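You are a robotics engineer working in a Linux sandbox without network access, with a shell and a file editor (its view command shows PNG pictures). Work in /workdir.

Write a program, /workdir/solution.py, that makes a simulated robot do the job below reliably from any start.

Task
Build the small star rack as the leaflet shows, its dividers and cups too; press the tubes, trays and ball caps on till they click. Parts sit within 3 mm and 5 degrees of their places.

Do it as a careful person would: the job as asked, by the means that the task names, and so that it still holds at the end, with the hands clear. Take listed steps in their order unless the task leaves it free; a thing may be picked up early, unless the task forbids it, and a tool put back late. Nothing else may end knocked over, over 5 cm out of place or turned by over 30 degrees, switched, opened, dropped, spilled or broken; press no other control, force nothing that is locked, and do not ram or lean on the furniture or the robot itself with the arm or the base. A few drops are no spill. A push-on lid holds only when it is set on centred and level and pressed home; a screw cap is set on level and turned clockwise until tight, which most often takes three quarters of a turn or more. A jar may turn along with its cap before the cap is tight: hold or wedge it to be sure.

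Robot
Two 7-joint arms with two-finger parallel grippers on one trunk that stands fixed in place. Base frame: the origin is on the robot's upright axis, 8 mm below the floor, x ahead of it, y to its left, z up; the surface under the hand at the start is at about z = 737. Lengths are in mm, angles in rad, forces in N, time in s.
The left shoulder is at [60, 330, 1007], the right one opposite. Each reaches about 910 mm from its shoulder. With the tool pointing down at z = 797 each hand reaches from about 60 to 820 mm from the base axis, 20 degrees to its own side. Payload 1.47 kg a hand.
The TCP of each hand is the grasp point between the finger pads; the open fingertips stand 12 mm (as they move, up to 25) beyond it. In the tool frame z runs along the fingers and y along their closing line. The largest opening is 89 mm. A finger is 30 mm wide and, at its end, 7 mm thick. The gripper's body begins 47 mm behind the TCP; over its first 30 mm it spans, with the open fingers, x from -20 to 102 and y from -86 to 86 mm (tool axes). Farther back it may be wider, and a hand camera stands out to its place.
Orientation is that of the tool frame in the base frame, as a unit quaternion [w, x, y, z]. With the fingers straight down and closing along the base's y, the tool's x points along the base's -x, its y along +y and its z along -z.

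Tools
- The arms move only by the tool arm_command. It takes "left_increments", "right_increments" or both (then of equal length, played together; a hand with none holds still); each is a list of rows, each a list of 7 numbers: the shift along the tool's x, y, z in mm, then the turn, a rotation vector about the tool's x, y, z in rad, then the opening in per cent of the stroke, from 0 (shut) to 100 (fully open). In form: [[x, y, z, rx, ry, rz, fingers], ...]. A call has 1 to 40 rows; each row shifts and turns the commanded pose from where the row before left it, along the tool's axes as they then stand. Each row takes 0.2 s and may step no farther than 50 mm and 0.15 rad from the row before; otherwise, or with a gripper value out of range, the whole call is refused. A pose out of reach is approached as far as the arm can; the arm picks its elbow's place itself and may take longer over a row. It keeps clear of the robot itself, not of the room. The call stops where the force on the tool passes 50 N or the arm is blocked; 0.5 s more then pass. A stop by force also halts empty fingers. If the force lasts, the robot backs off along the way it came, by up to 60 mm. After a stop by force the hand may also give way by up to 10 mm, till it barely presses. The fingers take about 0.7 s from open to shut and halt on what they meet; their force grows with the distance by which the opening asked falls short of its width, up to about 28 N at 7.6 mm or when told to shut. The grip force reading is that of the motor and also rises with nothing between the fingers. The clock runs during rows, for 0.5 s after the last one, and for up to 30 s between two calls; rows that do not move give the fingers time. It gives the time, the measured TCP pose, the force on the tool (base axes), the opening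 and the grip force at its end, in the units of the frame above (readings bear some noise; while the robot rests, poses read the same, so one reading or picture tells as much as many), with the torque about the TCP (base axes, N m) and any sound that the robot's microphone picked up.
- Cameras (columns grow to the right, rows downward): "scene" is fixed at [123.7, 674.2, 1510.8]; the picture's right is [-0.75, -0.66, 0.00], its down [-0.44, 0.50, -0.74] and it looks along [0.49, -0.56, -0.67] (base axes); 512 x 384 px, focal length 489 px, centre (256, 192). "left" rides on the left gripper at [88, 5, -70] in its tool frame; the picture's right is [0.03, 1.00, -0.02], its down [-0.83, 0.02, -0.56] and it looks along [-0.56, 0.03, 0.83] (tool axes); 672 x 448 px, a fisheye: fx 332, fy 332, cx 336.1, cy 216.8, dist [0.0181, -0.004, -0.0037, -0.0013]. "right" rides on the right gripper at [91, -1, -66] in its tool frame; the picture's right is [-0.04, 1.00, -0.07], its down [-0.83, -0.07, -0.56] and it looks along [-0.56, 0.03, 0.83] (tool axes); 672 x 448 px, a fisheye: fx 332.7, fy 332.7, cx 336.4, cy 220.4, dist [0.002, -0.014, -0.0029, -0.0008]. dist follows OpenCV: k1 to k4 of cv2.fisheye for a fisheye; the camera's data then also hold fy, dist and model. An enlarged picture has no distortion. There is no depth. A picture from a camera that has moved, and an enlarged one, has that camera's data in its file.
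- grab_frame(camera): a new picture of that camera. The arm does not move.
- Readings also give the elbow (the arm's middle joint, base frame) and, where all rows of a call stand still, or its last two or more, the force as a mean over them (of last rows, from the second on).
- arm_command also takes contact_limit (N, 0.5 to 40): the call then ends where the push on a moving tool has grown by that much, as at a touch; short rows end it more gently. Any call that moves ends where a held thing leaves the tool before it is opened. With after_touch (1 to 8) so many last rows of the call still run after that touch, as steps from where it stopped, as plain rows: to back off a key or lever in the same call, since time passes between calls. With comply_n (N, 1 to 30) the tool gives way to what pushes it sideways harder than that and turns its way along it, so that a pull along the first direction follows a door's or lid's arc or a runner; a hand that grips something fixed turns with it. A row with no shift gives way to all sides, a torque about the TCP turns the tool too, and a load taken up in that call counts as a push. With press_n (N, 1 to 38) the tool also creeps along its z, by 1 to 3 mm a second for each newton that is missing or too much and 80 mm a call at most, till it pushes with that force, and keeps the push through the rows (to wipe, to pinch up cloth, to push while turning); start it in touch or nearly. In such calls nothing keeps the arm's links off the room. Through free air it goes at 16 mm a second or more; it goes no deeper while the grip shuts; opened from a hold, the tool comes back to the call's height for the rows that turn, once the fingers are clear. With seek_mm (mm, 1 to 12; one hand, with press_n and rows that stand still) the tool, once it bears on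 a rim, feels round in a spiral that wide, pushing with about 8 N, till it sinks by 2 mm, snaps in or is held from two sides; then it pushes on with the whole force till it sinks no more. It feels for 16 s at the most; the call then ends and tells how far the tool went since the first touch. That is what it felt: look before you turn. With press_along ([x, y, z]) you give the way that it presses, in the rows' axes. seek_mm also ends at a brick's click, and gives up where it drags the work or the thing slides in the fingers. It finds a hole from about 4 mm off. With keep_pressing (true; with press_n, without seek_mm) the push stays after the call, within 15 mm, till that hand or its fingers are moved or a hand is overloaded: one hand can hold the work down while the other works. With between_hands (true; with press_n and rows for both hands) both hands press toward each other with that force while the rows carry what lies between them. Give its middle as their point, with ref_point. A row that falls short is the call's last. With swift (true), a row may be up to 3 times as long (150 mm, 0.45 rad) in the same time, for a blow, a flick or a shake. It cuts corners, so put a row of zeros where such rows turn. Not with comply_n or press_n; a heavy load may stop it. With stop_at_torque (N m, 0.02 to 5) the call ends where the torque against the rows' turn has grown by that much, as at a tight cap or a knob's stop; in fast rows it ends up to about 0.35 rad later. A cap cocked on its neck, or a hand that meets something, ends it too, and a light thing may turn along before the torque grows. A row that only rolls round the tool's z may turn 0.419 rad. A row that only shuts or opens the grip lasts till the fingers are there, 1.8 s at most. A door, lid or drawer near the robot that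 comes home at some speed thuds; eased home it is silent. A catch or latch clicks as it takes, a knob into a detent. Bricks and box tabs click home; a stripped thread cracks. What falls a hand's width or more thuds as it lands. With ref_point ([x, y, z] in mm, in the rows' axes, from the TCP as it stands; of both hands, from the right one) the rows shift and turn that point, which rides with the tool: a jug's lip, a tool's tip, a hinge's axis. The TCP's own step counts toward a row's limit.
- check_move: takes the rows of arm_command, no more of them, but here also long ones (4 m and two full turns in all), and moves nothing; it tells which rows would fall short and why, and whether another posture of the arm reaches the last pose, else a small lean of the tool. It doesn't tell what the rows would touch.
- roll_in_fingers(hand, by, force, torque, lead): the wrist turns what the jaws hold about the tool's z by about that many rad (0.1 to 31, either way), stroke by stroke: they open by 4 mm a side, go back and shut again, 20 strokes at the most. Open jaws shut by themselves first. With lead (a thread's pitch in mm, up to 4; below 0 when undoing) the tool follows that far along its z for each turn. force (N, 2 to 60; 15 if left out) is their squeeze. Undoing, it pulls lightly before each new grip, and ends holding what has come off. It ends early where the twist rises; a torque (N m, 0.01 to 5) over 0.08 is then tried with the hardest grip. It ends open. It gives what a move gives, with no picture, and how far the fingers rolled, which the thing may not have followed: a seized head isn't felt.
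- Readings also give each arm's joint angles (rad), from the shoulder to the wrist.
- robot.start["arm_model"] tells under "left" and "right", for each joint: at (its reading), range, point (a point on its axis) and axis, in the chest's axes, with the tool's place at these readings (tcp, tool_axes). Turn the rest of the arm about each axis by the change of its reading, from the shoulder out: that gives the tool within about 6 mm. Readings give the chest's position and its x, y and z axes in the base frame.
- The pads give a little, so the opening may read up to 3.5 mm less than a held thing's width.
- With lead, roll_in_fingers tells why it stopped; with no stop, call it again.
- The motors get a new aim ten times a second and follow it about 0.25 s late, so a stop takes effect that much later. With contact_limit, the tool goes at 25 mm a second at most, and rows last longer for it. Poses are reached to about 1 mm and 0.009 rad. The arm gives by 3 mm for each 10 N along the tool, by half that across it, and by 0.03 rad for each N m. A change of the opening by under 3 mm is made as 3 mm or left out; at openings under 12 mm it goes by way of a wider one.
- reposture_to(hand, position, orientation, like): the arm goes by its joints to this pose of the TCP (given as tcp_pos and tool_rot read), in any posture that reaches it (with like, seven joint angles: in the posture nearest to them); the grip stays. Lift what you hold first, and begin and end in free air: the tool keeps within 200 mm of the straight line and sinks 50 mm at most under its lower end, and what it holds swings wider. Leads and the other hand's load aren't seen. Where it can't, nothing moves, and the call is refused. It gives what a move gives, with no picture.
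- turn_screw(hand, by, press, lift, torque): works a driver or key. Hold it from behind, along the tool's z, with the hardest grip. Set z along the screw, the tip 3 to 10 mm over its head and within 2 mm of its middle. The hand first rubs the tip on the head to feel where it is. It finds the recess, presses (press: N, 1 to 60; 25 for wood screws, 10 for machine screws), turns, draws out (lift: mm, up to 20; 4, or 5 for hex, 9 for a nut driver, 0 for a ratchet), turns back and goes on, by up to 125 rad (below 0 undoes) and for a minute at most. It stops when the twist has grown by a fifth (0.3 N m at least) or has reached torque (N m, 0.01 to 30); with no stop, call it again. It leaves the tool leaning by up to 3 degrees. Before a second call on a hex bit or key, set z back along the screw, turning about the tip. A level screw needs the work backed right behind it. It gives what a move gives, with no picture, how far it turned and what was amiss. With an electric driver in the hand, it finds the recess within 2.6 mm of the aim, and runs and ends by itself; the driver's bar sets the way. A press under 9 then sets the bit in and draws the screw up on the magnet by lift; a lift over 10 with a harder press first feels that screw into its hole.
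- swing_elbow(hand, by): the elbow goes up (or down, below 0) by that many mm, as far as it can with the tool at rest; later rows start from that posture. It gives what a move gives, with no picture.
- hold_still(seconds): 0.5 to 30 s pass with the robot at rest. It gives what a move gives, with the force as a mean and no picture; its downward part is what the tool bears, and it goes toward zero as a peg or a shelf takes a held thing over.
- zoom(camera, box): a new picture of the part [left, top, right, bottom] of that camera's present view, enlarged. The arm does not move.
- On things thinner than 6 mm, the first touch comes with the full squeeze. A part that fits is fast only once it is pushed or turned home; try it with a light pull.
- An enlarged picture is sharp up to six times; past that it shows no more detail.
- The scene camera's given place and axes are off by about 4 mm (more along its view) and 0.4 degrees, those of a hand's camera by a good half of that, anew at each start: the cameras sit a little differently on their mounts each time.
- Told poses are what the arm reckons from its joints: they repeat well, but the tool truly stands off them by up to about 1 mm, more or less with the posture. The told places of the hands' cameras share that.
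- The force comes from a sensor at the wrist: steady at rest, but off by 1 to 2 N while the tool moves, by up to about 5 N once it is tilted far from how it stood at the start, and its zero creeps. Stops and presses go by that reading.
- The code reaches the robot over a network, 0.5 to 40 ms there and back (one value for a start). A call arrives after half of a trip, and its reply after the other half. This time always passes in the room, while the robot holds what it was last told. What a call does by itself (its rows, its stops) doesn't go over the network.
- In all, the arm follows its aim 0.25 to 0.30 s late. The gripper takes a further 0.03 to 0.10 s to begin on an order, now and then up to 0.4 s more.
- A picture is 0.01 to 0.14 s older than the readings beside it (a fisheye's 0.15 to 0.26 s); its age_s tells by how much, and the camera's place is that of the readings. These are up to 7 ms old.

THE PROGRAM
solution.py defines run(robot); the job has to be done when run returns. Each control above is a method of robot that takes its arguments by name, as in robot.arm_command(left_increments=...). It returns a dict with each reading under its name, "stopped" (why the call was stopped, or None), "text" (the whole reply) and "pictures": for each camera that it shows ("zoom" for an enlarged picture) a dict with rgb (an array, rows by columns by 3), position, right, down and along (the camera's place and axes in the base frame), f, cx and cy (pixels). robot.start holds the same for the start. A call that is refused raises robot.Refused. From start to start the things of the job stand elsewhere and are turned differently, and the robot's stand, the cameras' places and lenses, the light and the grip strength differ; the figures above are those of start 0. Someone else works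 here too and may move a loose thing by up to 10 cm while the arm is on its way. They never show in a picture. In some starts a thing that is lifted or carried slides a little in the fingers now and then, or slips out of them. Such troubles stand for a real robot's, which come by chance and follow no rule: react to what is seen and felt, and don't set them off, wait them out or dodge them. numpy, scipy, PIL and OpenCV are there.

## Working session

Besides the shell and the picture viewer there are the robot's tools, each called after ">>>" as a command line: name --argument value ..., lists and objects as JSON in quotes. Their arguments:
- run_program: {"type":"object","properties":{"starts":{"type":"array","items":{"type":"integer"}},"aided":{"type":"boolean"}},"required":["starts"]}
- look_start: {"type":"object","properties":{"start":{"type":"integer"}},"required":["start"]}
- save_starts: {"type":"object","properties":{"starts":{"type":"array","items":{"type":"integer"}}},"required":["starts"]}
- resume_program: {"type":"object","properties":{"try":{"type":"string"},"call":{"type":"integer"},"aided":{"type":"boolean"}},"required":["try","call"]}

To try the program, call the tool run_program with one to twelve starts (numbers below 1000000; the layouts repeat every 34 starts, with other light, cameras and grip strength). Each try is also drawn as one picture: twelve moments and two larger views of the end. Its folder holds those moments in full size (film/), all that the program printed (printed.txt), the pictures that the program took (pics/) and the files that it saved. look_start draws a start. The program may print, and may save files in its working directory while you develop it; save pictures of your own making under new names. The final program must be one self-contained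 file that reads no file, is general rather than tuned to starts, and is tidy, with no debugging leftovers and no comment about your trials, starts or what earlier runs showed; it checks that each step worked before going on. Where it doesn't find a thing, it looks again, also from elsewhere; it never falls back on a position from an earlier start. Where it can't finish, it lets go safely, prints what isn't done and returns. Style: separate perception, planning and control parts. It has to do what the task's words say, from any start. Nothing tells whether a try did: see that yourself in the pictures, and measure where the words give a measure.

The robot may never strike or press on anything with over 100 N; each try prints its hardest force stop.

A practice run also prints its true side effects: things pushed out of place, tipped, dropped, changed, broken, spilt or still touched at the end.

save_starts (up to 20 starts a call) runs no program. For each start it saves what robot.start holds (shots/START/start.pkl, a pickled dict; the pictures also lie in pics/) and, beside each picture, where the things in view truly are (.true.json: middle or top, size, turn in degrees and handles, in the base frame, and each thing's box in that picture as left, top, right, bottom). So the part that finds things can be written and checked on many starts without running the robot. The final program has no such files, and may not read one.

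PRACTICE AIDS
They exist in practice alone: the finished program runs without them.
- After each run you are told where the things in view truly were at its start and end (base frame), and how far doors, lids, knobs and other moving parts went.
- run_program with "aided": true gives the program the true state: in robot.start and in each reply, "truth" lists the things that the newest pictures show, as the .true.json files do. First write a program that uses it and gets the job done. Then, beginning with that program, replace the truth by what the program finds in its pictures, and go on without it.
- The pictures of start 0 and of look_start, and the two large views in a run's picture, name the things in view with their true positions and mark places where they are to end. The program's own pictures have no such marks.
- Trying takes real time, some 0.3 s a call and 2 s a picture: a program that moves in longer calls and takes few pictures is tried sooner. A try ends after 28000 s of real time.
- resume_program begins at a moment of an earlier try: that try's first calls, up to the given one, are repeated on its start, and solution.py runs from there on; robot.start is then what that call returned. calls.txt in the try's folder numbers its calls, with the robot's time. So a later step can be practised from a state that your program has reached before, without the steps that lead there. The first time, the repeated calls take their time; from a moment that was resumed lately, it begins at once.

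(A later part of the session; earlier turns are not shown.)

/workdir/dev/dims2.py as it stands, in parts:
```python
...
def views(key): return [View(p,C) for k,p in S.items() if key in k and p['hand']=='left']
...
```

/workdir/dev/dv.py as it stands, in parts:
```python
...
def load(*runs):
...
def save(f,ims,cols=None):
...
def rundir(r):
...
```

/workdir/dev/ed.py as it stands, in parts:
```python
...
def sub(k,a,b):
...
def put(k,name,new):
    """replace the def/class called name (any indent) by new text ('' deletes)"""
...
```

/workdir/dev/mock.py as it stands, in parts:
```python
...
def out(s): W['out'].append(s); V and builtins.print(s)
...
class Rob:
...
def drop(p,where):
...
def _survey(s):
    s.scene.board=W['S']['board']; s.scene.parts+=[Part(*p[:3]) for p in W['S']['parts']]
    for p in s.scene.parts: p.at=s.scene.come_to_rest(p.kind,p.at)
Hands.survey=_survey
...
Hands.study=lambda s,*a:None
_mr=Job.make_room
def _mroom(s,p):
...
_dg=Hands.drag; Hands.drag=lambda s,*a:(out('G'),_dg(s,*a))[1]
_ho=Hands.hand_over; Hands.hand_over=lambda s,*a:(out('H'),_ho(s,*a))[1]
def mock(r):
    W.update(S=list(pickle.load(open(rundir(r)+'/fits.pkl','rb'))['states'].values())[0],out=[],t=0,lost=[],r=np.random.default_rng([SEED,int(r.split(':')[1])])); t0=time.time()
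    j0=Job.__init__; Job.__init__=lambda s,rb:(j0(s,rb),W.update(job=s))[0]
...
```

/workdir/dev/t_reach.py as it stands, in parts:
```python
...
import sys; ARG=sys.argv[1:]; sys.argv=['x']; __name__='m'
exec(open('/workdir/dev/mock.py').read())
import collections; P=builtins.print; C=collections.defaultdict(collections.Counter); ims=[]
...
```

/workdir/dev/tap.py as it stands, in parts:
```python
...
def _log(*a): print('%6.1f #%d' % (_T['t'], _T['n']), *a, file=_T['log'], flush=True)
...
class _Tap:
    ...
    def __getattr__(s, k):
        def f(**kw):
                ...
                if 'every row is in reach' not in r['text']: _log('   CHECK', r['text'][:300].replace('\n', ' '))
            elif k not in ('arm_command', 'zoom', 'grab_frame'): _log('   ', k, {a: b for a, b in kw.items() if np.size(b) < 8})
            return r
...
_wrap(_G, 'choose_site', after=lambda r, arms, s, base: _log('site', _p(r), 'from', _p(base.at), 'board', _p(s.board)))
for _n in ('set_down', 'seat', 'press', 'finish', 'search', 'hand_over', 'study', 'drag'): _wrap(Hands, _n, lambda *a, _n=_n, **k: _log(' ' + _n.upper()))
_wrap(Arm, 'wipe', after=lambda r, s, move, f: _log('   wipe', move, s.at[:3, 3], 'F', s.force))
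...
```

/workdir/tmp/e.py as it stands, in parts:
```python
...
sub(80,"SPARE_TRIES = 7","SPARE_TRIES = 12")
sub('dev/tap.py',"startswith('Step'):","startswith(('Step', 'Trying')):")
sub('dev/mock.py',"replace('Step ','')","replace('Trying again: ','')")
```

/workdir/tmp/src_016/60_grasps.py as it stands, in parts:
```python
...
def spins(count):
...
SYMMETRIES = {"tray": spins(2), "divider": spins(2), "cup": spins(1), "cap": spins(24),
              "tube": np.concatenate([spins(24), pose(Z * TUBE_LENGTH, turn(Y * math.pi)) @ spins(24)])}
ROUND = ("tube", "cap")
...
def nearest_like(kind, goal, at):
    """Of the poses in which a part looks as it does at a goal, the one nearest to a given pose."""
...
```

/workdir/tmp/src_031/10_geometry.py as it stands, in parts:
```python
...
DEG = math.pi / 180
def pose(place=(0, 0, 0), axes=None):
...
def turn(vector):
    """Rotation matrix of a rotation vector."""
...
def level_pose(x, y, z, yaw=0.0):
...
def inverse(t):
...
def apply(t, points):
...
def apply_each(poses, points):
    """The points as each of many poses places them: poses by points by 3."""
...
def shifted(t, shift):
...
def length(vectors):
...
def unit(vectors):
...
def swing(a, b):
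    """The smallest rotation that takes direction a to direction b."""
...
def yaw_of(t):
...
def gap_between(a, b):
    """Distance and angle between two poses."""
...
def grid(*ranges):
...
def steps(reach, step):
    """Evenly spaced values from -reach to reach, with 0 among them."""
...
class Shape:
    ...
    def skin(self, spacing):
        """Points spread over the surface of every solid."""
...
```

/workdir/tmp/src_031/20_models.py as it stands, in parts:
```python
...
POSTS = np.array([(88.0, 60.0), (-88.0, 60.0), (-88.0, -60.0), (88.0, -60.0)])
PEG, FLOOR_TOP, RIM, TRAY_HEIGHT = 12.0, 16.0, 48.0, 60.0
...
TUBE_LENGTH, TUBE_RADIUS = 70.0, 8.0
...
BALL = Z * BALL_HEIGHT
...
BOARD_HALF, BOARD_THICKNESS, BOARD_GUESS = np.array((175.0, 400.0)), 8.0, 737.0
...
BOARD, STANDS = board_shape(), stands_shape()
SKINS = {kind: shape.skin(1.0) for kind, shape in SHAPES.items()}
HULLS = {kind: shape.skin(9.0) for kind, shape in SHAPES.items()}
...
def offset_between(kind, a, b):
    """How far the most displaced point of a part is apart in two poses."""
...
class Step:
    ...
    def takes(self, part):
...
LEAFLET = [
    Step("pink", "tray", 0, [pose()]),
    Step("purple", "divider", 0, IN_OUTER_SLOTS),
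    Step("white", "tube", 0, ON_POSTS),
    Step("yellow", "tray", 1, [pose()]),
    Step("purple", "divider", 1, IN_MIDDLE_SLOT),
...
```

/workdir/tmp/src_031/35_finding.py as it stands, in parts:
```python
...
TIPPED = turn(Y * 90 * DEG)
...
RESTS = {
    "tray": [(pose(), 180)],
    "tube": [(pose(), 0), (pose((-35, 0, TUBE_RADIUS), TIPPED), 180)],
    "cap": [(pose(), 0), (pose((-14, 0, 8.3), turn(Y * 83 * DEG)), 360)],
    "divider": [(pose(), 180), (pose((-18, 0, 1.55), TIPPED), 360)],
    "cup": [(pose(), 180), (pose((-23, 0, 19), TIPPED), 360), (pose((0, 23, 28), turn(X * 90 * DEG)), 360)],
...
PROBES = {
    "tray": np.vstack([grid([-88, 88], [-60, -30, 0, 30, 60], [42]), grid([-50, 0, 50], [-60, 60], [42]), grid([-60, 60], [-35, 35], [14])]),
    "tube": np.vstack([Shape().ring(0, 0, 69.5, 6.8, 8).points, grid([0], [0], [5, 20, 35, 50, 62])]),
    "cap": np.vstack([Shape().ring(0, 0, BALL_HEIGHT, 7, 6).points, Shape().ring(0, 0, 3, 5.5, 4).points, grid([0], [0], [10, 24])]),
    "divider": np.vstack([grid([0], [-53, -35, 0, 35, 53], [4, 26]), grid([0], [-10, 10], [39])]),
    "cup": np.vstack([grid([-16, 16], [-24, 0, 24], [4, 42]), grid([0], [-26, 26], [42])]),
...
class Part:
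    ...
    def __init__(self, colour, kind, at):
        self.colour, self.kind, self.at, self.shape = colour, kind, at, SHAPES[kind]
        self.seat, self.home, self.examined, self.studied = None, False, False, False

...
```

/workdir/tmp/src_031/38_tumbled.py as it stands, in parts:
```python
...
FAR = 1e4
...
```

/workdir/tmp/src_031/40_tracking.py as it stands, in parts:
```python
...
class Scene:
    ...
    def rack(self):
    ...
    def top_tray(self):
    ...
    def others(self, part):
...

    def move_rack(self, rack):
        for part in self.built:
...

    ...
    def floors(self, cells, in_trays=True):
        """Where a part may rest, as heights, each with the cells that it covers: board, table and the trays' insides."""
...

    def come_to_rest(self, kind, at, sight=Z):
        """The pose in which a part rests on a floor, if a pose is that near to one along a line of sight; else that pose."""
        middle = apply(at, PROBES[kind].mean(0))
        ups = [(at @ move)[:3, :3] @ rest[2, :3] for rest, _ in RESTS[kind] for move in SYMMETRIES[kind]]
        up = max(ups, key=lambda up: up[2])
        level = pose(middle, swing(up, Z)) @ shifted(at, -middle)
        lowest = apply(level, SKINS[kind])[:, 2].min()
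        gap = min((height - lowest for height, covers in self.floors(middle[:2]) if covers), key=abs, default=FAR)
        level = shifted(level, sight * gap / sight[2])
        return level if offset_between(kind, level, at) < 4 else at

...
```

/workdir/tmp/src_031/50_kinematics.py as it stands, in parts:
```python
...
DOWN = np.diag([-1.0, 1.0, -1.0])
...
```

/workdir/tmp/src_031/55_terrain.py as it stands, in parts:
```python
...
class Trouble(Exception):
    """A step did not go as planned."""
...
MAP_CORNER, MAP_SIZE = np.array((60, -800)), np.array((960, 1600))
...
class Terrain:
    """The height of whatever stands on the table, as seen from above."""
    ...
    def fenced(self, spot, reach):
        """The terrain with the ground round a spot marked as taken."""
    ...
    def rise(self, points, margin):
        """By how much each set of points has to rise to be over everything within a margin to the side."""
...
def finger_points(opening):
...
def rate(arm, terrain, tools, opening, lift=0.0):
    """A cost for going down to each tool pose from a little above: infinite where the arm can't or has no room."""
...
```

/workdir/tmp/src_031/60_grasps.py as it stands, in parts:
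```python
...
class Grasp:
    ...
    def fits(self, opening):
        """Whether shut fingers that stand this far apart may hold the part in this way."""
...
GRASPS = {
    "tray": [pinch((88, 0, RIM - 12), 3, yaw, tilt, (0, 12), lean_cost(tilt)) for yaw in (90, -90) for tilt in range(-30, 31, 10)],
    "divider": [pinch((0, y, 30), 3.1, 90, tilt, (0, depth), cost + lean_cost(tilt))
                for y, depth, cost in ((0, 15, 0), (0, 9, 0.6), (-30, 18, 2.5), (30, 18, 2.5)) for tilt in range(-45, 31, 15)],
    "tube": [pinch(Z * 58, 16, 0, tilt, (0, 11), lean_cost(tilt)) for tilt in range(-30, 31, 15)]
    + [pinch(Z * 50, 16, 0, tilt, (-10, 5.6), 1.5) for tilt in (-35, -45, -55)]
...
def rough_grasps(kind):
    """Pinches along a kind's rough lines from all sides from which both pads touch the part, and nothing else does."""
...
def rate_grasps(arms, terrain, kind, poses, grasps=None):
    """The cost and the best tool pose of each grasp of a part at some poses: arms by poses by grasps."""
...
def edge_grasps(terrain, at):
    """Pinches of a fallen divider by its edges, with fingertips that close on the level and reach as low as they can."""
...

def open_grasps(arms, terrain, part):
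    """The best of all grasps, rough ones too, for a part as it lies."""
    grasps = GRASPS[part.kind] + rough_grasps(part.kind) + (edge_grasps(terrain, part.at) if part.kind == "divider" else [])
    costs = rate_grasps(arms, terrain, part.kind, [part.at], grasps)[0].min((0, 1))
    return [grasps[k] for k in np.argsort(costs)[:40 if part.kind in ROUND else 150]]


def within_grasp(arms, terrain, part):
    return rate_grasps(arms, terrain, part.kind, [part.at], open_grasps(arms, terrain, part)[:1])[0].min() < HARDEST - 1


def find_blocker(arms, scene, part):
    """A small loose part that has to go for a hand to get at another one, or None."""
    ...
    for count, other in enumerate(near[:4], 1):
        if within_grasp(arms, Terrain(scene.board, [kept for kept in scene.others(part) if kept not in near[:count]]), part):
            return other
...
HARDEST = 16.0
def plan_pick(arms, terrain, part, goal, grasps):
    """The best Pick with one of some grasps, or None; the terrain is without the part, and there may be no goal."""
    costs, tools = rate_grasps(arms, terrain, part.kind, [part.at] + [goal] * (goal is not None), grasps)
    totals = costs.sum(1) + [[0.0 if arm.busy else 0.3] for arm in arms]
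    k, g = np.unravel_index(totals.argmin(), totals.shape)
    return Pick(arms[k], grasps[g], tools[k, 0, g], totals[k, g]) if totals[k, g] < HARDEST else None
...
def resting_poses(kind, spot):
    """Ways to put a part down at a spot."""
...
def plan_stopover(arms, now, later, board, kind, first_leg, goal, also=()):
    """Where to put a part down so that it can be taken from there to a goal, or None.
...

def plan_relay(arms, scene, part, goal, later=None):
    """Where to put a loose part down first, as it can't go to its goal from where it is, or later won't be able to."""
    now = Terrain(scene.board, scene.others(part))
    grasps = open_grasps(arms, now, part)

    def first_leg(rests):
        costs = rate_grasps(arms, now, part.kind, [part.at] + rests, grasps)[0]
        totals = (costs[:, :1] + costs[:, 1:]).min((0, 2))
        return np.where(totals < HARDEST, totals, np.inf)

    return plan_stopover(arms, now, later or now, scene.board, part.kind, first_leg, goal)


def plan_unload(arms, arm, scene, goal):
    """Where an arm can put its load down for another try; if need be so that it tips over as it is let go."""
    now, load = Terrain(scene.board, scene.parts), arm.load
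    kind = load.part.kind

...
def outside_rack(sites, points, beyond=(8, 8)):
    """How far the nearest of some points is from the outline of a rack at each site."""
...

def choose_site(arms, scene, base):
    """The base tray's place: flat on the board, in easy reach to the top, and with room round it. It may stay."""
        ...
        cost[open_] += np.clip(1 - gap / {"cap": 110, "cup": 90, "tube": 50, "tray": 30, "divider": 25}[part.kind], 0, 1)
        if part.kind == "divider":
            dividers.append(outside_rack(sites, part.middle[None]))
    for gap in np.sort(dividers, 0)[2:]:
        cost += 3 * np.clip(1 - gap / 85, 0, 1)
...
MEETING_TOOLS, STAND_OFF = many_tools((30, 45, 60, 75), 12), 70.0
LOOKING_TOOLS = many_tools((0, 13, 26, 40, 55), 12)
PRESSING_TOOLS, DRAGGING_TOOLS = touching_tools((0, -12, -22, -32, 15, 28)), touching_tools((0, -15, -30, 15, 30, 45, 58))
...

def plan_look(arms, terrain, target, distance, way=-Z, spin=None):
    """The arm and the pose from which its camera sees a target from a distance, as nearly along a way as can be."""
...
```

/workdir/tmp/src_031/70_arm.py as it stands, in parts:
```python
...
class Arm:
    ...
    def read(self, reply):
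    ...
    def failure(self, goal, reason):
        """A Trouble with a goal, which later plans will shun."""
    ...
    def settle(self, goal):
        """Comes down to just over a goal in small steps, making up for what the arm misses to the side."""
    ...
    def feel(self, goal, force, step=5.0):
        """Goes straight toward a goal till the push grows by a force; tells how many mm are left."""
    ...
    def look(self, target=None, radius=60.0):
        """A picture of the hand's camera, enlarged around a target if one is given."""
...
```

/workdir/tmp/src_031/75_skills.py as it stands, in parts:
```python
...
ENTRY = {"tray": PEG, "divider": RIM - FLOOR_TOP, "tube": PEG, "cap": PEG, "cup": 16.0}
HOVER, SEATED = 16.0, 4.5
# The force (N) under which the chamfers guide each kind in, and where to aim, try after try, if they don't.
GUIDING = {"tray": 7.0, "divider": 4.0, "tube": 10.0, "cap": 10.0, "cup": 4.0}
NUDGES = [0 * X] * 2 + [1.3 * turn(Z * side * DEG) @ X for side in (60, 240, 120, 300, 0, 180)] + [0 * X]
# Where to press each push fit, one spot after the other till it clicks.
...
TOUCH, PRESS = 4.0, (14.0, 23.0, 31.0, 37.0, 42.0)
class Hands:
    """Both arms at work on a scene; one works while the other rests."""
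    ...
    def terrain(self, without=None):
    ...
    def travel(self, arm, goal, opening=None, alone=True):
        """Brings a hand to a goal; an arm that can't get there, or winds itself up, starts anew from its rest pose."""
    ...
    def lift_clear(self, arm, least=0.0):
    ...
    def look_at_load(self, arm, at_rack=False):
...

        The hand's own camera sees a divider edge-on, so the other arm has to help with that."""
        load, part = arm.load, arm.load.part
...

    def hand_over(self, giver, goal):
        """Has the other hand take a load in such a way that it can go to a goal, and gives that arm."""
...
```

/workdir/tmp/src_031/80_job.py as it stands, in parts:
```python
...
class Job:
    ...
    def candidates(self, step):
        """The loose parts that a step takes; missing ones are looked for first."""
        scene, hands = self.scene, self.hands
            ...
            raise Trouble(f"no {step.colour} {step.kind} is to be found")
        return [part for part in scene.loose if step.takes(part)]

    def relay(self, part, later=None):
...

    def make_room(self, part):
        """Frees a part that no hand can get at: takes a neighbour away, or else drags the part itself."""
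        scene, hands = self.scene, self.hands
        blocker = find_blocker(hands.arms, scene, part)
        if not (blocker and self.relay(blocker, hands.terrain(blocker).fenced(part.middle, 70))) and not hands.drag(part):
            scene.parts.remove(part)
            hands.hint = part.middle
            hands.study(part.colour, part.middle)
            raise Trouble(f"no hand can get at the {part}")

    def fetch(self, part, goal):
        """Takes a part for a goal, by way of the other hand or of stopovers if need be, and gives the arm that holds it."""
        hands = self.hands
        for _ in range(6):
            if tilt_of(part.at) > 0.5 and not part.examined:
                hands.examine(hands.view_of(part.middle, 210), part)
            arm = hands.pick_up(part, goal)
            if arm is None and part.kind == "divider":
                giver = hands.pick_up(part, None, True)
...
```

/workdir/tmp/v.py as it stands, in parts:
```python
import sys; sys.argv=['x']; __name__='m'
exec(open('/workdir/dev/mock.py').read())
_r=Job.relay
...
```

```bash
cd /workdir && W=120 ./lg 31 15 440 520 | grep "settle\|feel . 10\|rack\|held" | head -26 | tail -24; grep -h "feel . 10" runs/031*/log.txt runs/025*/log.txt | awk '{print int($7)}' | sort -n | uniq -c | tr '\n' ';'
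```

```text
 454.8 #336 held tube f58 s0.84 n332 moved [-0.1 -0.1 0.1] r[-0.2 0.1 0.]
 457.6 #339 settle 3 [0.1 -0.3 2.1] r[0 0.3 -0.]
 460.3 #340 feel r 10.0 left 10.8 off [0.8 0.2 10.8] r[-0.1 -0.3 0.1] F [0 -0.1 0.1]
 461.9 #343 rack f59 True s0.86 moved [0.3 0.2 -0.2] r[0 0 0.3] tilt 0.20
 461.9 #343 held tube f60 s0.82 n331 moved [0 0 -0.] r[-0.2 0 -0.]
 465.4 #347 settle 4 [0.1 0.1 0.9] r[-0.3 -0.1 0.1]
 467.9 #348 feel r 10.0 left 10.3 off [0.1 0.2 10.3] r[-0.3 -0.1 -0.] F [-0.1 -0.2 0.2]
 469.5 #351 rack f61 True s0.86 moved [0.1 0.4 0.1] r[0 0 0.] tilt 0.19
 469.5 #351 held tube f62 s0.85 n332 moved [-0.1 -0.1 0.1] r[0 -0.1 0.]
 474.6 #357 settle 6 [0.3 0.1 -0.4] r[-0.1 0 0.]
 476.9 #358 feel r 10.0 left 11.4 off [0.6 0.6 11.3] r[-0.1 0 -0.1] F [-0.1 -0.1 0.1]
 478.3 #361 rack f63 True s0.85 moved [0.3 -0.1 0.1] r[0 0 0.] tilt 0.20
 478.3 #361 held tube f64 s0.80 n332 moved [0 0 -0.1] r[-0.2 -0.4 0.]
 484.2 #368 settle 7 [0.1 0.2 -0.1] r[0.3 0 -0.1]
 487.1 #369 feel r 10.0 left 7.4 off [0.1 -0.4 7.4] r[0 0 0.] F [-0.1 -0.2 0.1]
 488.7 #372 rack f65 True s0.86 moved [-0.1 0.2 0.2] r[0 0 -0.] tilt 0.21
 488.7 #372 held tube f66 s0.85 n320 moved [0.1 0.1 -2.5] r[0.5 -0.2 -0.]
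 494.8 #379 settle 7 [-0.3 -0.5 0.1] r[-0.1 -0.1 0.1]
 497.1 #380 feel r 10.0 left 11.1 off [0 -0.5 11.] r[-0.2 -0.1 0.1] F [-0.2 -0.2 0.2]
 498.5 #383 rack f67 True s0.84 moved [-0.1 0 -0.5] r[0 0 0.] tilt 0.18
 498.5 #383 held tube f68 s0.78 n322 moved [0.1 0 -0.] r[-0.1 0 -0.]
 504.4 #390 settle 7 [-0.3 -0.3 -0.9] r[-0.2 -0.1 0.2]
 507.2 #391 feel r 10.0 left 0.0 off [0.4 0.1 2.] r[0.3 0.1 0.2] F [-0.9 -0.2 3.7]
 507.2 #393 held tube f69 s0.79 n324 moved [0.5 0 -0.4] r[0.2 0.1 0.]
    170 0;      3 1;      5 6;      5 7;      6 8;     15 9;     12 10;      7 11;
```

```bash
cd /workdir && cat dev/ed.py
python - <<'E'
import sys; sys.path.insert(0,'dev'); from ed import *
put(40,'come_to_rest','''    def come_to_rest(self, kind, at, sight=Z):
        """A pose set right: levelled if it is nearly a usual one, and on a floor if one is near along a line of sight."""
        middle = apply(at, PROBES[kind].mean(0))
        ups = [(at @ move)[:3, :3] @ rest[2, :3] for rest, _ in RESTS[kind] for move in SYMMETRIES[kind]]
        level = pose(middle, swing(max(ups, key=lambda up: up[2]), Z)) @ shifted(at, -middle)
        rest = level if offset_between(kind, level, at) < 3.5 else at
        lowest = apply(rest, SKINS[kind])[:, 2].min()
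        gap = min((height - lowest for height, covers in self.floors(middle[:2]) if covers), key=abs, default=FAR)
        return shifted(rest, sight * gap / sight[2]) if abs(gap) < (7.5 if kind == "cap" else 3.5 * (rest is level)) else at
''')
put(60,'open_grasps','''def open_grasps(arms, terrain, part):
    """All grasps, rough ones too, that are open for a part as it lies."""
    grasps = GRASPS[part.kind] + rough_grasps(part.kind) + (edge_grasps(terrain, part.at) if part.kind == "divider" else [])
    costs = rate_grasps(arms, terrain, part.kind, [part.at], grasps)[0].min((0, 1))
    return [grasp for grasp, cost in zip(grasps, costs) if cost < HARDEST - 1]
''')
put(60,'within_grasp','')
sub(60,'if within_grasp(arms,','if open_grasps(arms,')
put(60,'plan_relay','''def plan_relay(arms, scene, part, goal, later=None):
    """Where to put a loose part down first, as it can't go to its goal from where it is, or later won't be able to."""
    kind, now = part.kind, Terrain(scene.board, scene.others(part))
    grasps = open_grasps(arms, now, part)
    if not grasps:
        return None
    starts = rate_grasps(arms, now, kind, [part.at], grasps)[0]
    in_the_open = resting_poses(kind, scene.board[:3, 3])[::3]
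    ends = rate_grasps(arms, Terrain(scene.board, []), kind, in_the_open, grasps)[0]
    best = np.argsort(starts.min((0, 1)) + ends.min((0, 1)))[:30 if kind in ROUND else 150]

    def first_leg(rests):
        totals = (starts[..., best] + rate_grasps(arms, now, kind, rests, [grasps[k] for k in best])[0]).min((0, 2))
        return np.where(totals < HARDEST, totals, np.inf)

    return plan_stopover(arms, now, later or now, scene.board, kind, first_leg, goal)
''')
sub(60,'''    """The best Pick with one of some grasps, or None; the terrain is without the part, and there may be no goal."""
''','''    """The best Pick with one of some grasps, or None; the terrain is without the part, and there may be no goal."""
    if not grasps:
        return None
''')
put(60,'choose_site','''def rate_sites(arms, board, sites):
    """A cost for the rack at each site: it has to stand flat on the board, and should be in easy reach to the top."""
    feet = apply_each(sites, np.c_[POSTS, np.zeros(4)])
    stretch = np.min([length(feet[..., :2] - arm.chain.shoulder[:2]) for arm in arms], 0)
    cost = np.sum((np.maximum(stretch - 570, 0) / 70) ** 2, 1)
    cost[(np.abs(apply(inverse(board), feet)[..., :2]) > BOARD_HALF - 9).any((1, 2))] = np.inf
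    cost[outside_rack(sites, apply(board, STANDS.skin(8.0))) < 2] = np.inf
    return cost


def choose_site(arms, scene, base):
    """The base tray's place: between the arms, and with room round it. It may stay where it is."""
    board = scene.board
    places = grid(steps(105, 7.5), steps(200, 20), [0], np.arange(0, 180, 15) * DEG)
    sites = np.array([base.at] + [board @ level_pose(*place) for place in places])
    cost = rate_sites(arms, board, sites) + 1.5 * sites[:, 0, 0] ** 2 + (sites[:, 1, 3] / 80) ** 2 + 1.5 * (np.arange(len(sites)) > 0)
    dividers = []
    for part in scene.others(base):
        open_ = np.flatnonzero(np.isfinite(cost))
        gap = outside_rack(sites[open_], apply(part.at, HULLS[part.kind][::1 + len(HULLS[part.kind]) // 300]))
        cost[open_] += np.where(gap < 8, {"cap": 2.0, "cup": 8.0, "tube": 8.0, "divider": 30.0, "tray": np.inf}[part.kind], 0)
        cost[open_] += np.clip(1 - gap / {"cap": 110, "cup": 90, "tube": 50, "tray": 30, "divider": 25}[part.kind], 0, 1)
        if part.kind == "divider":
            dividers.append(outside_rack(sites, part.middle[None]))
    for gap in np.sort(dividers, 0)[2:]:
        cost += 3 * np.clip(1 - gap / 85, 0, 1)
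    if not np.isfinite(cost.min()):
        raise Trouble("there is no room for the rack on the board")
    return sites[cost.argmin()]
''')
sub(60,'def plan_look(','''def plan_shove(arms, scene, part):
    """The arm, a pose just short of the base tray's wall, and a push that slides the rack away from a part; or None."""
    around, behind = Terrain(scene.board, scene.parts), Terrain(scene.board, scene.loose)
    best_gain, best = 1.0, None
    for side, wall in zip(spins(4), np.tile(POSTS[0] + 1.5, 2)):
        frame = level_pose(*scene.rack[:3, 3], yaw_of(scene.rack)) @ side
        tools = [pose(axes=spin @ DOWN @ turn(Y * tilt * DEG)) for spin in spins(2)[:, :3, :3] for tilt in range(-60, 61, 6)]
        noses = [max(apply(tool, finger_points(SHOVING_OPENING)), key=lambda point: point[0]) * (1, 0, 1) for tool in tools]
        tools = frame @ [shifted(tool, (-wall - RUN_UP, 0, 38) - nose_) for tool, nose_ in zip(tools, noses) if tool[0, 2] > 0.3]
        for skew in (0, 10, -10):
            moves = np.outer(np.arange(0, 200, 10), turn(Z * skew * DEG) @ frame[:3, 0])
            sites = np.array([shifted(scene.rack, move) for move in moves])
            cost = rate_sites(arms, scene.board, sites)
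            for other in scene.loose:
                gap = outside_rack(sites, apply(other.at, HULLS[other.kind]) if other is not part else part.middle[None])
                cost[gap < min(gap[0] - 3, 6)] = np.inf
            room = np.minimum(outside_rack(sites, part.middle[None]), 110)
            gain = (room - room[0]) / 10 - 0.3 * np.maximum.accumulate(np.r_[0, 0, 0, cost[3:]]) - length(moves) / 100 - abs(skew) / 10
            move = moves[gain.argmax()]
            for arm in arms * bool(gain.max() > best_gain):
                costs = np.max([rate(arm, behind if share else around, shifted(tools, share * move), SHOVING_OPENING, 70)
                                for share in np.linspace(0, 1, 5)], 0)
                if gain.max() - 0.3 * costs.min() > best_gain and costs.min() < HARDEST:
                    best_gain, best = gain.max() - 0.3 * costs.min(), (arm, tools[costs.argmin()], move)
    return best


def plan_look(''')
sub(60,'LOOKING_TOOLS = many','SHOVING_OPENING, RUN_UP = 50, 10.0\nLOOKING_TOOLS = many')
sub(75,'    def hand_over(','''    def shove_rack(self, part):
        """Slides the rack away from a part that lies close to it; tells whether there was a way to."""
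        scene, plan = self.scene, plan_shove(self.arms, self.scene, part)
        if plan is None:
            return False
        arm, tool, move = plan
        self.travel(arm, shifted(tool, Z * TUBE_LENGTH), SHOVING_OPENING)
        if arm.feel(tool, TOUCH) > 3.5:
            raise arm.failure(tool, "met something on its way to the rack")
        left = arm.feel(shifted(tool, move + RUN_UP * unit(move)), 3 * TOUCH)
        scene.move_rack(shifted(scene.rack, max(length(move) - left, 0) * unit(move)))
        arm.move(shifted(arm.aim, -2 * RUN_UP * unit(move)))
        self.lift_clear(arm)
        part.examined = part.studied = False
        self.see_rack([self.view_of(scene.top_tray.middle, 280).look()])
        return True

    def hand_over(''')
sub(75,'''# The force (N) under which the chamfers guide each kind in, and where to aim, try after try, if they don't.
''','''# The force (N) under which the chamfers guide each kind in, and where to aim, try after try, if they don't:
# along the pads, where the hand's camera is least sure, and across them.
''')
sub(75,'NUDGES = [0 * X] * 2 + [1.3 * turn(Z * side * DEG) @ X for side in (60, 240, 120, 300, 0, 180)] + [0 * X]',
 'NUDGES = [(0, 0), (0, 0), (1.4, 0), (-1.4, 0), (0, 1), (0, -1), (0, 0), (3, 0), (-3, 0), (0, 0)]')
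put(75,'seat','''    def enter(self, arm, tool, slack):
        """Lowers the load from over its seat toward a tool pose, and tells whether it got there but for some slack."""
        kind, clicks = arm.load.part.kind, arm.clicks
        arm.settle(shifted(tool, Z * (ENTRY[kind] + 2.5)))
        arm.feel(shifted(tool, Z * (2.5 if kind == "cap" else -1)), GUIDING[kind], 1.5)
        if arm.clicks > clicks and arm.stopped:
            arm.feel(shifted(tool, -Z), TOUCH, 1.5)
        return arm.clicks > clicks or arm.at[2, 3] - tool[2, 3] < slack

    def seat(self, arm, seat):
        """Lowers the load into its seat in the rack, and lets go."""
        scene, part, clicks = self.scene, arm.load.part, arm.clicks
        height = ENTRY[part.kind] + HOVER
        self.carry_over(arm, scene.rack @ seat, height)
        for count, nudge in enumerate(NUDGES):
            if not self.look_at_load(arm, True):
                raise Trouble(f"the {part} is askew in the hand")
            tool = self.tool_for(arm, scene.rack @ seat)
            tool = shifted(tool, nudge @ unit(tool[:3, :2].T * (1, 1, 0)))
            distance, angle = gap_between(arm.aim, shifted(tool, Z * height))
            if distance > 8 or angle > 0.09:
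                self.carry_over(arm, scene.rack @ seat, height)
            elif self.enter(arm, tool, SEATED + (2.7 if part.kind == "tube" and count else 0.5)):
                break
            else:
                arm.move(shifted(arm.aim, Z * (tool[2, 3] + height - arm.aim[2, 3])), 6)
        else:
            raise Trouble(f"the {part} does not go into its place")
        part.home = arm.clicks > clicks
        if part.kind in ROUND and not part.home:
            if not self.look_at_load(arm) or offset_between(part.kind, scene.rack @ seat, part.at) > 12:
                raise Trouble(f"the {part} has moved in the hand")
        part.seat = seat if part.kind in ROUND else inverse(scene.rack) @ nearest_like(part.kind, scene.rack @ seat, part.at)
        self.let_go(arm)
        scene.move_rack(scene.rack)
''')
sub(75,'''        The hand's own camera sees a divider edge-on, so the other arm has to help with that."""''',
'''        The hand's own camera sees a divider edge-on, and a cap from the side if it leans, so there the other arm helps."""''')
sub(75,'''            if part.kind == "divider":
                views += self.side_views(arm, part.middle - 15 * Z, 100)
''','''            if part.kind == "divider" or (part.kind == "cap" and arm.at[2, 0] < -0.45):
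                views[1:1] = self.side_views(arm, part.middle - 15 * Z, 100 if part.kind == "divider" else 70)
''')
put(80,'make_room','''    def make_room(self, part):
        """Frees a part that no hand can get at: takes a neighbour away, slides the rack away, or drags the part itself.

        While there are others of its kind, and it is not on the rack, it just waits till the board is emptier."""
        scene, hands = self.scene, self.hands
        on_rack = scene.bears(part)
        if not on_rack and any(other is not part and str(other) == str(part) and not other.waits for other in scene.loose):
            part.waits = True
            raise Trouble(f"the {part} is hard to get at")
        blocker = find_blocker(hands.arms, scene, part)
        if blocker and self.relay(blocker, hands.terrain(blocker).fenced(part.middle, 70)):
            return
        if not (scene.built and not on_rack and hands.shove_rack(part)) and not hands.drag(part):
            scene.parts.remove(part)
            hands.hint = part.middle
            hands.study(part.colour, part.middle)
            raise Trouble(f"no hand can get at the {part}")
''')
sub(80,'''        return [part for part in scene.loose if step.takes(part)]
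''','''        parts = [part for part in scene.loose if step.takes(part)]
        return [part for part in parts if scene.bears(part)] or [part for part in parts if not part.waits] or parts
''')
sub(80,'"""The loose parts that a step takes; missing ones are looked for first."""','"""The loose parts that a step may take next, first those that have fallen on the rack; missing ones are looked for."""')
sub(40,'    def move_rack(','''    def bears(self, part):
        """Whether a loose part lies on or in the rack."""
        local = apply(inverse(self.rack), part.middle) if self.built else 0 * Z
        return local[2] > FLOOR_TOP - 1 and (np.abs(local[:2]) < POSTS[0]).all()

    def move_rack(''')
sub(35,'self.seat, self.home, self.examined, self.studied = None, False, False, False','self.seat, self.home, self.examined, self.studied, self.waits = None, False, False, False, False')
s=open('dev/tap.py').read()
s=s.replace("'study', 'drag')","'study', 'drag', 'shove_rack')")
s=s.replace("_log('   ', k, {a: b for a, b in kw.items() if np.size(b) < 8})","_log('   ', k)")
open('dev/tap.py','w').write(s)
s=open('dev/mock.py').read()
s=s.replace("_ho=Hands.hand_over","_sh=Hands.shove_rack; Hands.shove_rack=lambda s,*a:(r:=_sh(s,*a),out('V' if r else 'v'))[0]\n_ho=Hands.hand_over")
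open('dev/mock.py','w').write(s)
E
./mk && grep -n "^$" -A2 src/60_grasps.py | awk -F'[-:]' '$2==""{c++; if(c>2) print NR": "$1} $2!=""{c=0}' | head -3
```

```text
import glob,re
def _f(k): return glob.glob('/workdir/src/%s*.py'%k)[0] if str(k).isdigit() else k
def sub(k,a,b):
    f=_f(k); s=open(f).read(); assert s.count(a)==1,(f,s.count(a),a); open(f,'w').write(s.replace(a,b))
def put(k,name,new):
    """replace the def/class called name (any indent) by new text ('' deletes)"""
    f=_f(k); L=open(f).read().split('\n'); hits=[i for i,l in enumerate(L) if re.match(r'\s*(def|class) %s\\b'%name,l) or re.match(r'\s*(def|class) %s[(:]'%name,l)]
    assert len(hits)==1,(f,name,hits); i=hits[0]; ind=len(L[i])-len(L[i].lstrip()); j=i+1
    while j<len(L) and (not L[j].strip() or len(L[j])-len(L[j].lstrip())>ind): j+=1
    if new.strip():
        while not L[j-1].strip(): j-=1
    L[i:j]=new.strip('\n').split('\n') if new.strip() else []; open(f,'w').write('\n'.join(L))
17: 21
25: 30
30: 35
```

```bash
cd /workdir && cat > dev/t_reach.py <<'E'
"""how often a randomly dropped part can be got at. usage: t_reach.py N|a-b kinds RUN:START..."""
import sys; ARG=sys.argv[1:]; sys.argv=['x']; __name__='m'
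exec(open('/workdir/dev/mock.py').read())
import collections; P=builtins.print; C=collections.defaultdict(collections.Counter); ims=[]
slots=[(s,seat) for s in LEAFLET[1:] for seat in s.seats]
def advance(sc,a,b,skip=None):
    for s,seat in slots[a:b]:
        ps=[p for p in sc.loose if s.takes(p) and p is not skip]; p=min(ps,key=lambda p:length(p.middle-sc.rack[:3,3])) if s.kind=='divider' else ps[W['r'].integers(len(ps))]; was=p.middle; p.seat=seat; p.at=sc.rack@seat; p.home=True
        sc.parts.remove(p); sc.parts.append(p)
    return (p,was) if b>a else None
def setup(r,seed,kind):
    W.update(S=list(pickle.load(open(rundir(r)+'/fits.pkl','rb'))['states'].values())[1],out=[],t=0,lost=[],r=np.random.default_rng([seed,int(r.split(':')[1]),len(kind)]),flat=None)
    job=W['job']=Job(Rob()); job.hands.survey(); sc=job.scene; sc.parts.sort(key=lambda p:p.colour!='pink'); sc.parts[0].seat=pose(); sc.parts[0].home=True; g=W['r']
    n=g.choice([k for k,(s,_) in enumerate(slots) if s.kind==kind]); p,was=advance(sc,0,n+1)
    sc.parts.remove(p); drop(p,was+max(g.uniform(-.5,.8),0)*(p.middle-was)+g.normal(0,50*(kind in ROUND),3)); p=W['lost'].pop(); t=Terrain(sc.board,sc.parts)
    if kind=='cap' and g.random()<.3:
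        b=apply(p.at,BALL); at=pose((b[0],b[1],max(h for h,c in sc.floors(b[:2]) if c)+10.5),turn(Z*g.random()*7)@turn(Y*g.uniform(135,180)*DEG))@pose(-BALL)
        if t.rise(apply(at,SKINS[kind]),1)<1.5: p.at=at
    if kind=='divider' and g.random()<.25:
        side=sc.rack@level_pose(0,0,0,math.pi*(sc.rack[0,1]>0))
        for _ in range(50):
            a=g.uniform(25,65)*DEG; foot=side@level_pose(g.uniform(-80,80),68+44*math.sin(a),0,-math.pi/2); at=foot@pose(Z*1.5,turn(Y*a))
            if t.rise(apply(at,SKINS[kind]),1)<1: p.at=at; W['flat']=(p,foot@pose(Z*1.55,TIPPED)); break
    sc.parts.append(p); return job,p,n
_s2=Hands.shove_rack
def _shove(s,p):
    r=_s2(s,p)
    if r and W['flat']: p.at=W['flat'][1]; W['flat']=None
    return r
Hands.shove_rack=_shove
if ARG:
 for kind in ARG[1].split(','):
  for r in ARG[2:]:
    for seed in range(*map(int,ARG[0].split('-'))):
        job,p,n=setup(r,seed,kind); h=job.hands; sc=job.scene; t0=time.time()
        try:
            try: job.fetch(p,sc.rack@slots[n][1])
            except Trouble as e:
                if not p.waits: raise
                m=max(k for k,(s,_) in enumerate(slots) if s.takes(p)); advance(sc,n,m,p); out('W'); job.fetch(p,sc.rack@slots[m][1])
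            res=''.join(x[0] for x in W['out'] if x[0] in 'RHGWVv') or 'direct'
        except Trouble as e:
            t=h.terrain(p); at=p.at if not h.loads else [a.load.origin for a in h.arms if a.load][0]
            res='FAIL-'+''.join(x[0] for x in W['out'] if x[0] in 'RHGWVv')[-8:]; P(' ',r,seed,res,e)
            im=np.repeat((np.clip(t.fine-t.top+12,0,300)**.5*14).astype(np.uint8)[...,None],3,2); c=(apply(at,SKINS[kind])[:,:2]-MAP_CORNER).astype(int); im[c[:,0],c[:,1]]=(255,60,60); i,j=c.mean(0).astype(int)
            im=np.pad(im,((200,200),(200,200),(0,0)))[i:i+398,j:j+398][::-1,::-1].copy(); im=cv2.resize(im,(230,230),interpolation=cv2.INTER_AREA); cv2.putText(im,'%s s%d %s'%(r,seed,res[5:]),(2,12),0,.4,(255,255,0)); cv2.putText(im,str(at[:2,3].round()),(2,222),0,.4,(255,255,0)); ims.append(np.pad(im,((1,1),(1,1),(0,0))))
        C[kind][res]+=1
  P(kind,dict(C[kind]),flush=True)
 if ims: save(os.environ.get('O','a.png'),ims[:18],min(6,len(ims)))
E
export OMP_NUM_THREADS=1; (O=a.png timeout 560 python dev/t_reach.py 8 divider 31:1 31:3 31:7 31:12 31:15 & O=b.png timeout 560 python dev/t_reach.py 8 divider 31:16 31:17 31:18 31:19 31:39; wait) 2>&1 | tail -30
```

```text
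Traceback (most recent call last):
  File "/workdir/dev/t_reach.py", line 35, in <module>
    job,p,n=setup(r,seed,kind); h=job.hands; sc=job.scene; t0=time.time()
            ~~~~~^^^^^^^^^^^^^
  File "/workdir/dev/t_reach.py", line 14, in setup
    n=g.choice([k for k,(s,_) in enumerate(slots) if s.kind==kind]); p,was=advance(sc,0,n+1)
                                                                           ~~~~~~~^^^^^^^^^^
  File "/workdir/dev/t_reach.py", line 8, in advance
    ps=[p for p in sc.loose if s.takes(p) and p is not skip]; p=min(ps,key=lambda p:length(p.middle-sc.rack[:3,3])) if s.kind=='divider' else ps[W['r'].integers(len(ps))]; was=p.middle; p.seat=seat; p.at=sc.rack@seat; p.home=True
                                                                                                                                                 ~~~~~~~~~~~~~~~^^^^^^^^^
  File "numpy/random/_generator.pyx", line 677, in numpy.random._generator.Generator.integers
  File "numpy/random/_bounded_integers.pyx", line 1334, in numpy.random._bounded_integers._rand_int64
ValueError: high <= 0
  31:17 4 FAIL-H the purple divider can't be handed over
divider {'RVH': 3, 'H': 28, 'RWRVH': 7, 'FAIL-H': 1, 'RWH': 1}
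```

```bash
cd /workdir && sed -i "s/S=list(pickle.load(open(rundir(r)+'\/fits.pkl','rb'))\['states'\].values())\[1\]/S=next(s for s in pickle.load(open(rundir(r)+'\/fits.pkl','rb'))['states'].values() if any(p[4] for p in s['parts']))/" dev/t_reach.py; export OMP_NUM_THREADS=1; (O=a.png timeout 570 python dev/t_reach.py 8 divider 31:1 31:3 31:7 31:12 31:15 & O=c.png timeout 570 python dev/t_reach.py 3 cup,tray,tube 31:16 31:17 31:18 31:19 31:39; wait) 2>&1 | tail -30
```

```text
divider {'H': 35, 'RWRVH': 4, 'RVH': 1}
  31:16 1 FAIL-RRRRRR the purple cup can't be brought to its place
  31:16 2 FAIL-RRRRRR the purple cup can't be brought to its place
  31:17 0 FAIL-RRRRRR the purple cup can't be brought to its place
  31:17 1 FAIL-RRRRRR the purple cup can't be brought to its place
  31:39 0 FAIL-RRRRRR the purple cup can't be brought to its place
cup {'RR': 3, 'FAIL-RRRRRR': 5, 'R': 6, 'RRR': 1}
tray {'direct': 15}
tube {'RVR': 1, 'R': 8, 'RV': 2, 'direct': 2, 'RWRRR': 2}
```

```bash
cd /workdir && cat > tmp/d.py <<'E'
import sys; A0=sys.argv[1:]; sys.argv=['x']
exec(open('/workdir/dev/t_reach.py').read())
_pr=plan_relay
def plan_relay(arms,sc,p,*a):
    r=_pr(arms,sc,p,*a); P('  up',p.at[2,:3],p.middle.round(),'n',len(open_grasps(arms,Terrain(sc.board,sc.others(p)),p)),'->',None if r is None else (r[2,:3],r[:2,3].round())); return r
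for a in A0[1:]:
    r,s=a.split('/'); job,p,n=setup(r,int(s),A0[0]); P(a,job.scene.rack[:2,3].round())
    try: job.fetch(p,job.scene.rack@slots[n][1])
    except Trouble as e: P(e)
E
export OMP_NUM_THREADS=1; (python tmp/d.py cup 31:16/1 31:17/0 31:39/0 & O=c.png timeout 570 python dev/t_reach.py 5 cap 31:16 31:17 31:18 31:19 31:39; wait)
```

```text
31:16/1 [478.  31.]
  up [ 0.  0. -1.] [444. 173. 749.] n 49 -> None
  up [ 0.5  -0.   -0.87] [542. 269. 759.] n 74 -> None
  up [ 0.5  -0.   -0.87] [542. 269. 759.] n 74 -> None
  up [ 0.5  -0.   -0.87] [542. 269. 759.] n 74 -> None
  up [ 0.5  -0.   -0.87] [542. 269. 759.] n 74 -> None
  up [ 0.5  -0.   -0.87] [542. 269. 759.] n 74 -> None
the purple cup can't be brought to its place
31:17/0 [552. -37.]
  up [ 0.  0. -1.] [ 355. -475.  758.] n 284 -> (array([0., 1., 0.]), array([ 571., -296.]))
  up [0. 1. 0.] [ 558. -274.  766.] n 178 -> (array([0., 1., 0.]), array([ 650., -302.]))
  up [0. 1. 0.] [ 637. -280.  766.] n 180 -> (array([0., 1., 0.]), array([ 571., -296.]))
  up [0. 1. 0.] [ 558. -274.  766.] n 178 -> (array([0., 1., 0.]), array([ 650., -302.]))
  up [0. 1. 0.] [ 637. -280.  766.] n 180 -> (array([0., 1., 0.]), array([ 571., -296.]))
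  up [0. 1. 0.] [ 558. -274.  766.] n 178 -> (array([0., 1., 0.]), array([ 650., -302.]))
the purple cup can't be brought to its place
31:39/0 [518.  58.]
  up [ 0.  0. -1.] [ 323. -253.  763.] n 203 -> (array([0., 1., 0.]), array([ 606., -211.]))
  up [ 0.  1. -0.] [ 593. -188.  771.] n 171 -> (array([0., 1., 0.]), array([ 606., -211.]))
  up [0. 1. 0.] [ 593. -188.  771.] n 171 -> (array([0., 1., 0.]), array([ 606., -211.]))
  up [0. 1. 0.] [ 593. -188.  771.] n 171 -> (array([0., 1., 0.]), array([ 606., -211.]))
  up [0. 1. 0.] [ 593. -188.  771.] n 171 -> (array([0., 1., 0.]), array([ 606., -211.]))
  up [0. 1. 0.] [ 593. -188.  771.] n 171 -> (array([0., 1., 0.]), array([ 606., -211.]))
the purple cup can't be brought to its place
  31:17 2 FAIL-RRRRRR the white cap can't be brought to its place
  31:18 2 FAIL-RRRRRR the white cap can't be brought to its place
  31:19 1 FAIL-RRRRRR the white cap can't be brought to its place
  31:19 4 FAIL-RRRRRR the white cap can't be brought to its place
cap {'R': 7, 'direct': 6, 'RWRVR': 1, 'RR': 5, 'FAIL-RRRRRR': 4, 'RWRV': 1, 'RRRR': 1}
```

```bash
cd /workdir && export OMP_NUM_THREADS=1; (python tmp/d.py cap 31:17/2 31:18/2 > tmp/o1 & python tmp/d.py cap 31:19/1 31:19/4 > tmp/o2; wait; cat tmp/o1 tmp/o2)
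```

```text
31:17/2 [552. -37.]
  up [-0.04  0.   -1.  ] [458. 124. 753.] n 24 -> None
  up [-0.26  0.   -0.97] [662. 250. 753.] n 58 -> None
  up [-0.26  0.   -0.97] [662. 250. 753.] n 58 -> None
  up [-0.26  0.   -0.97] [662. 250. 753.] n 58 -> None
  up [-0.26  0.   -0.97] [662. 250. 753.] n 58 -> None
  up [-0.26  0.   -0.97] [662. 250. 753.] n 58 -> None
the white cap can't be brought to its place
31:18/2 [531. -34.]
  up [-0.35  0.   -0.94] [525.  36. 982.] n 6 -> None
  up [-0.22  0.13 -0.97] [538. 265. 754.] n 59 -> None
  up [-0.22  0.13 -0.97] [543. 257. 754.] n 59 -> None
  up [-0.22  0.13 -0.97] [543. 257. 754.] n 59 -> None
  up [-0.22  0.13 -0.97] [543. 257. 754.] n 59 -> None
  up [-0.22  0.13 -0.97] [543. 257. 754.] n 59 -> None
the white cap can't be brought to its place
31:19/1 [605. -13.]
  up [-0.04  0.   -1.  ] [504. 185. 756.] n 24 -> None
  up [-0.07  0.25 -0.97] [ 602. -222.  755.] n 58 -> None
  up [ 0. -0. -1.] [ 675. -238.  756.] n 22 -> None
  up [ 0.  0. -1.] [ 675. -238.  756.] n 22 -> None
  up [ 0. -0. -1.] [ 601. -222.  756.] n 22 -> None
  up [ 0. -0. -1.] [ 594. -301.  756.] n 24 -> None
the white cap can't be brought to its place
31:19/4 [605. -13.]
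  up [-0.36  0.   -0.93] [558. 147. 755.] n 31 -> None
  up [-0.26 -0.   -0.97] [632. 186. 755.] n 41 -> None
  up [-0.26 -0.   -0.97] [637. 193. 755.] n 44 -> None
  up [ 0.  0. -1.] [643. 271. 756.] n 22 -> None
  up [ 0. -0. -1.] [643. 271. 756.] n 22 -> None
  up [ 0.  0. -1.] [643. 271. 756.] n 22 -> None
the white cap can't be brought to its place
```

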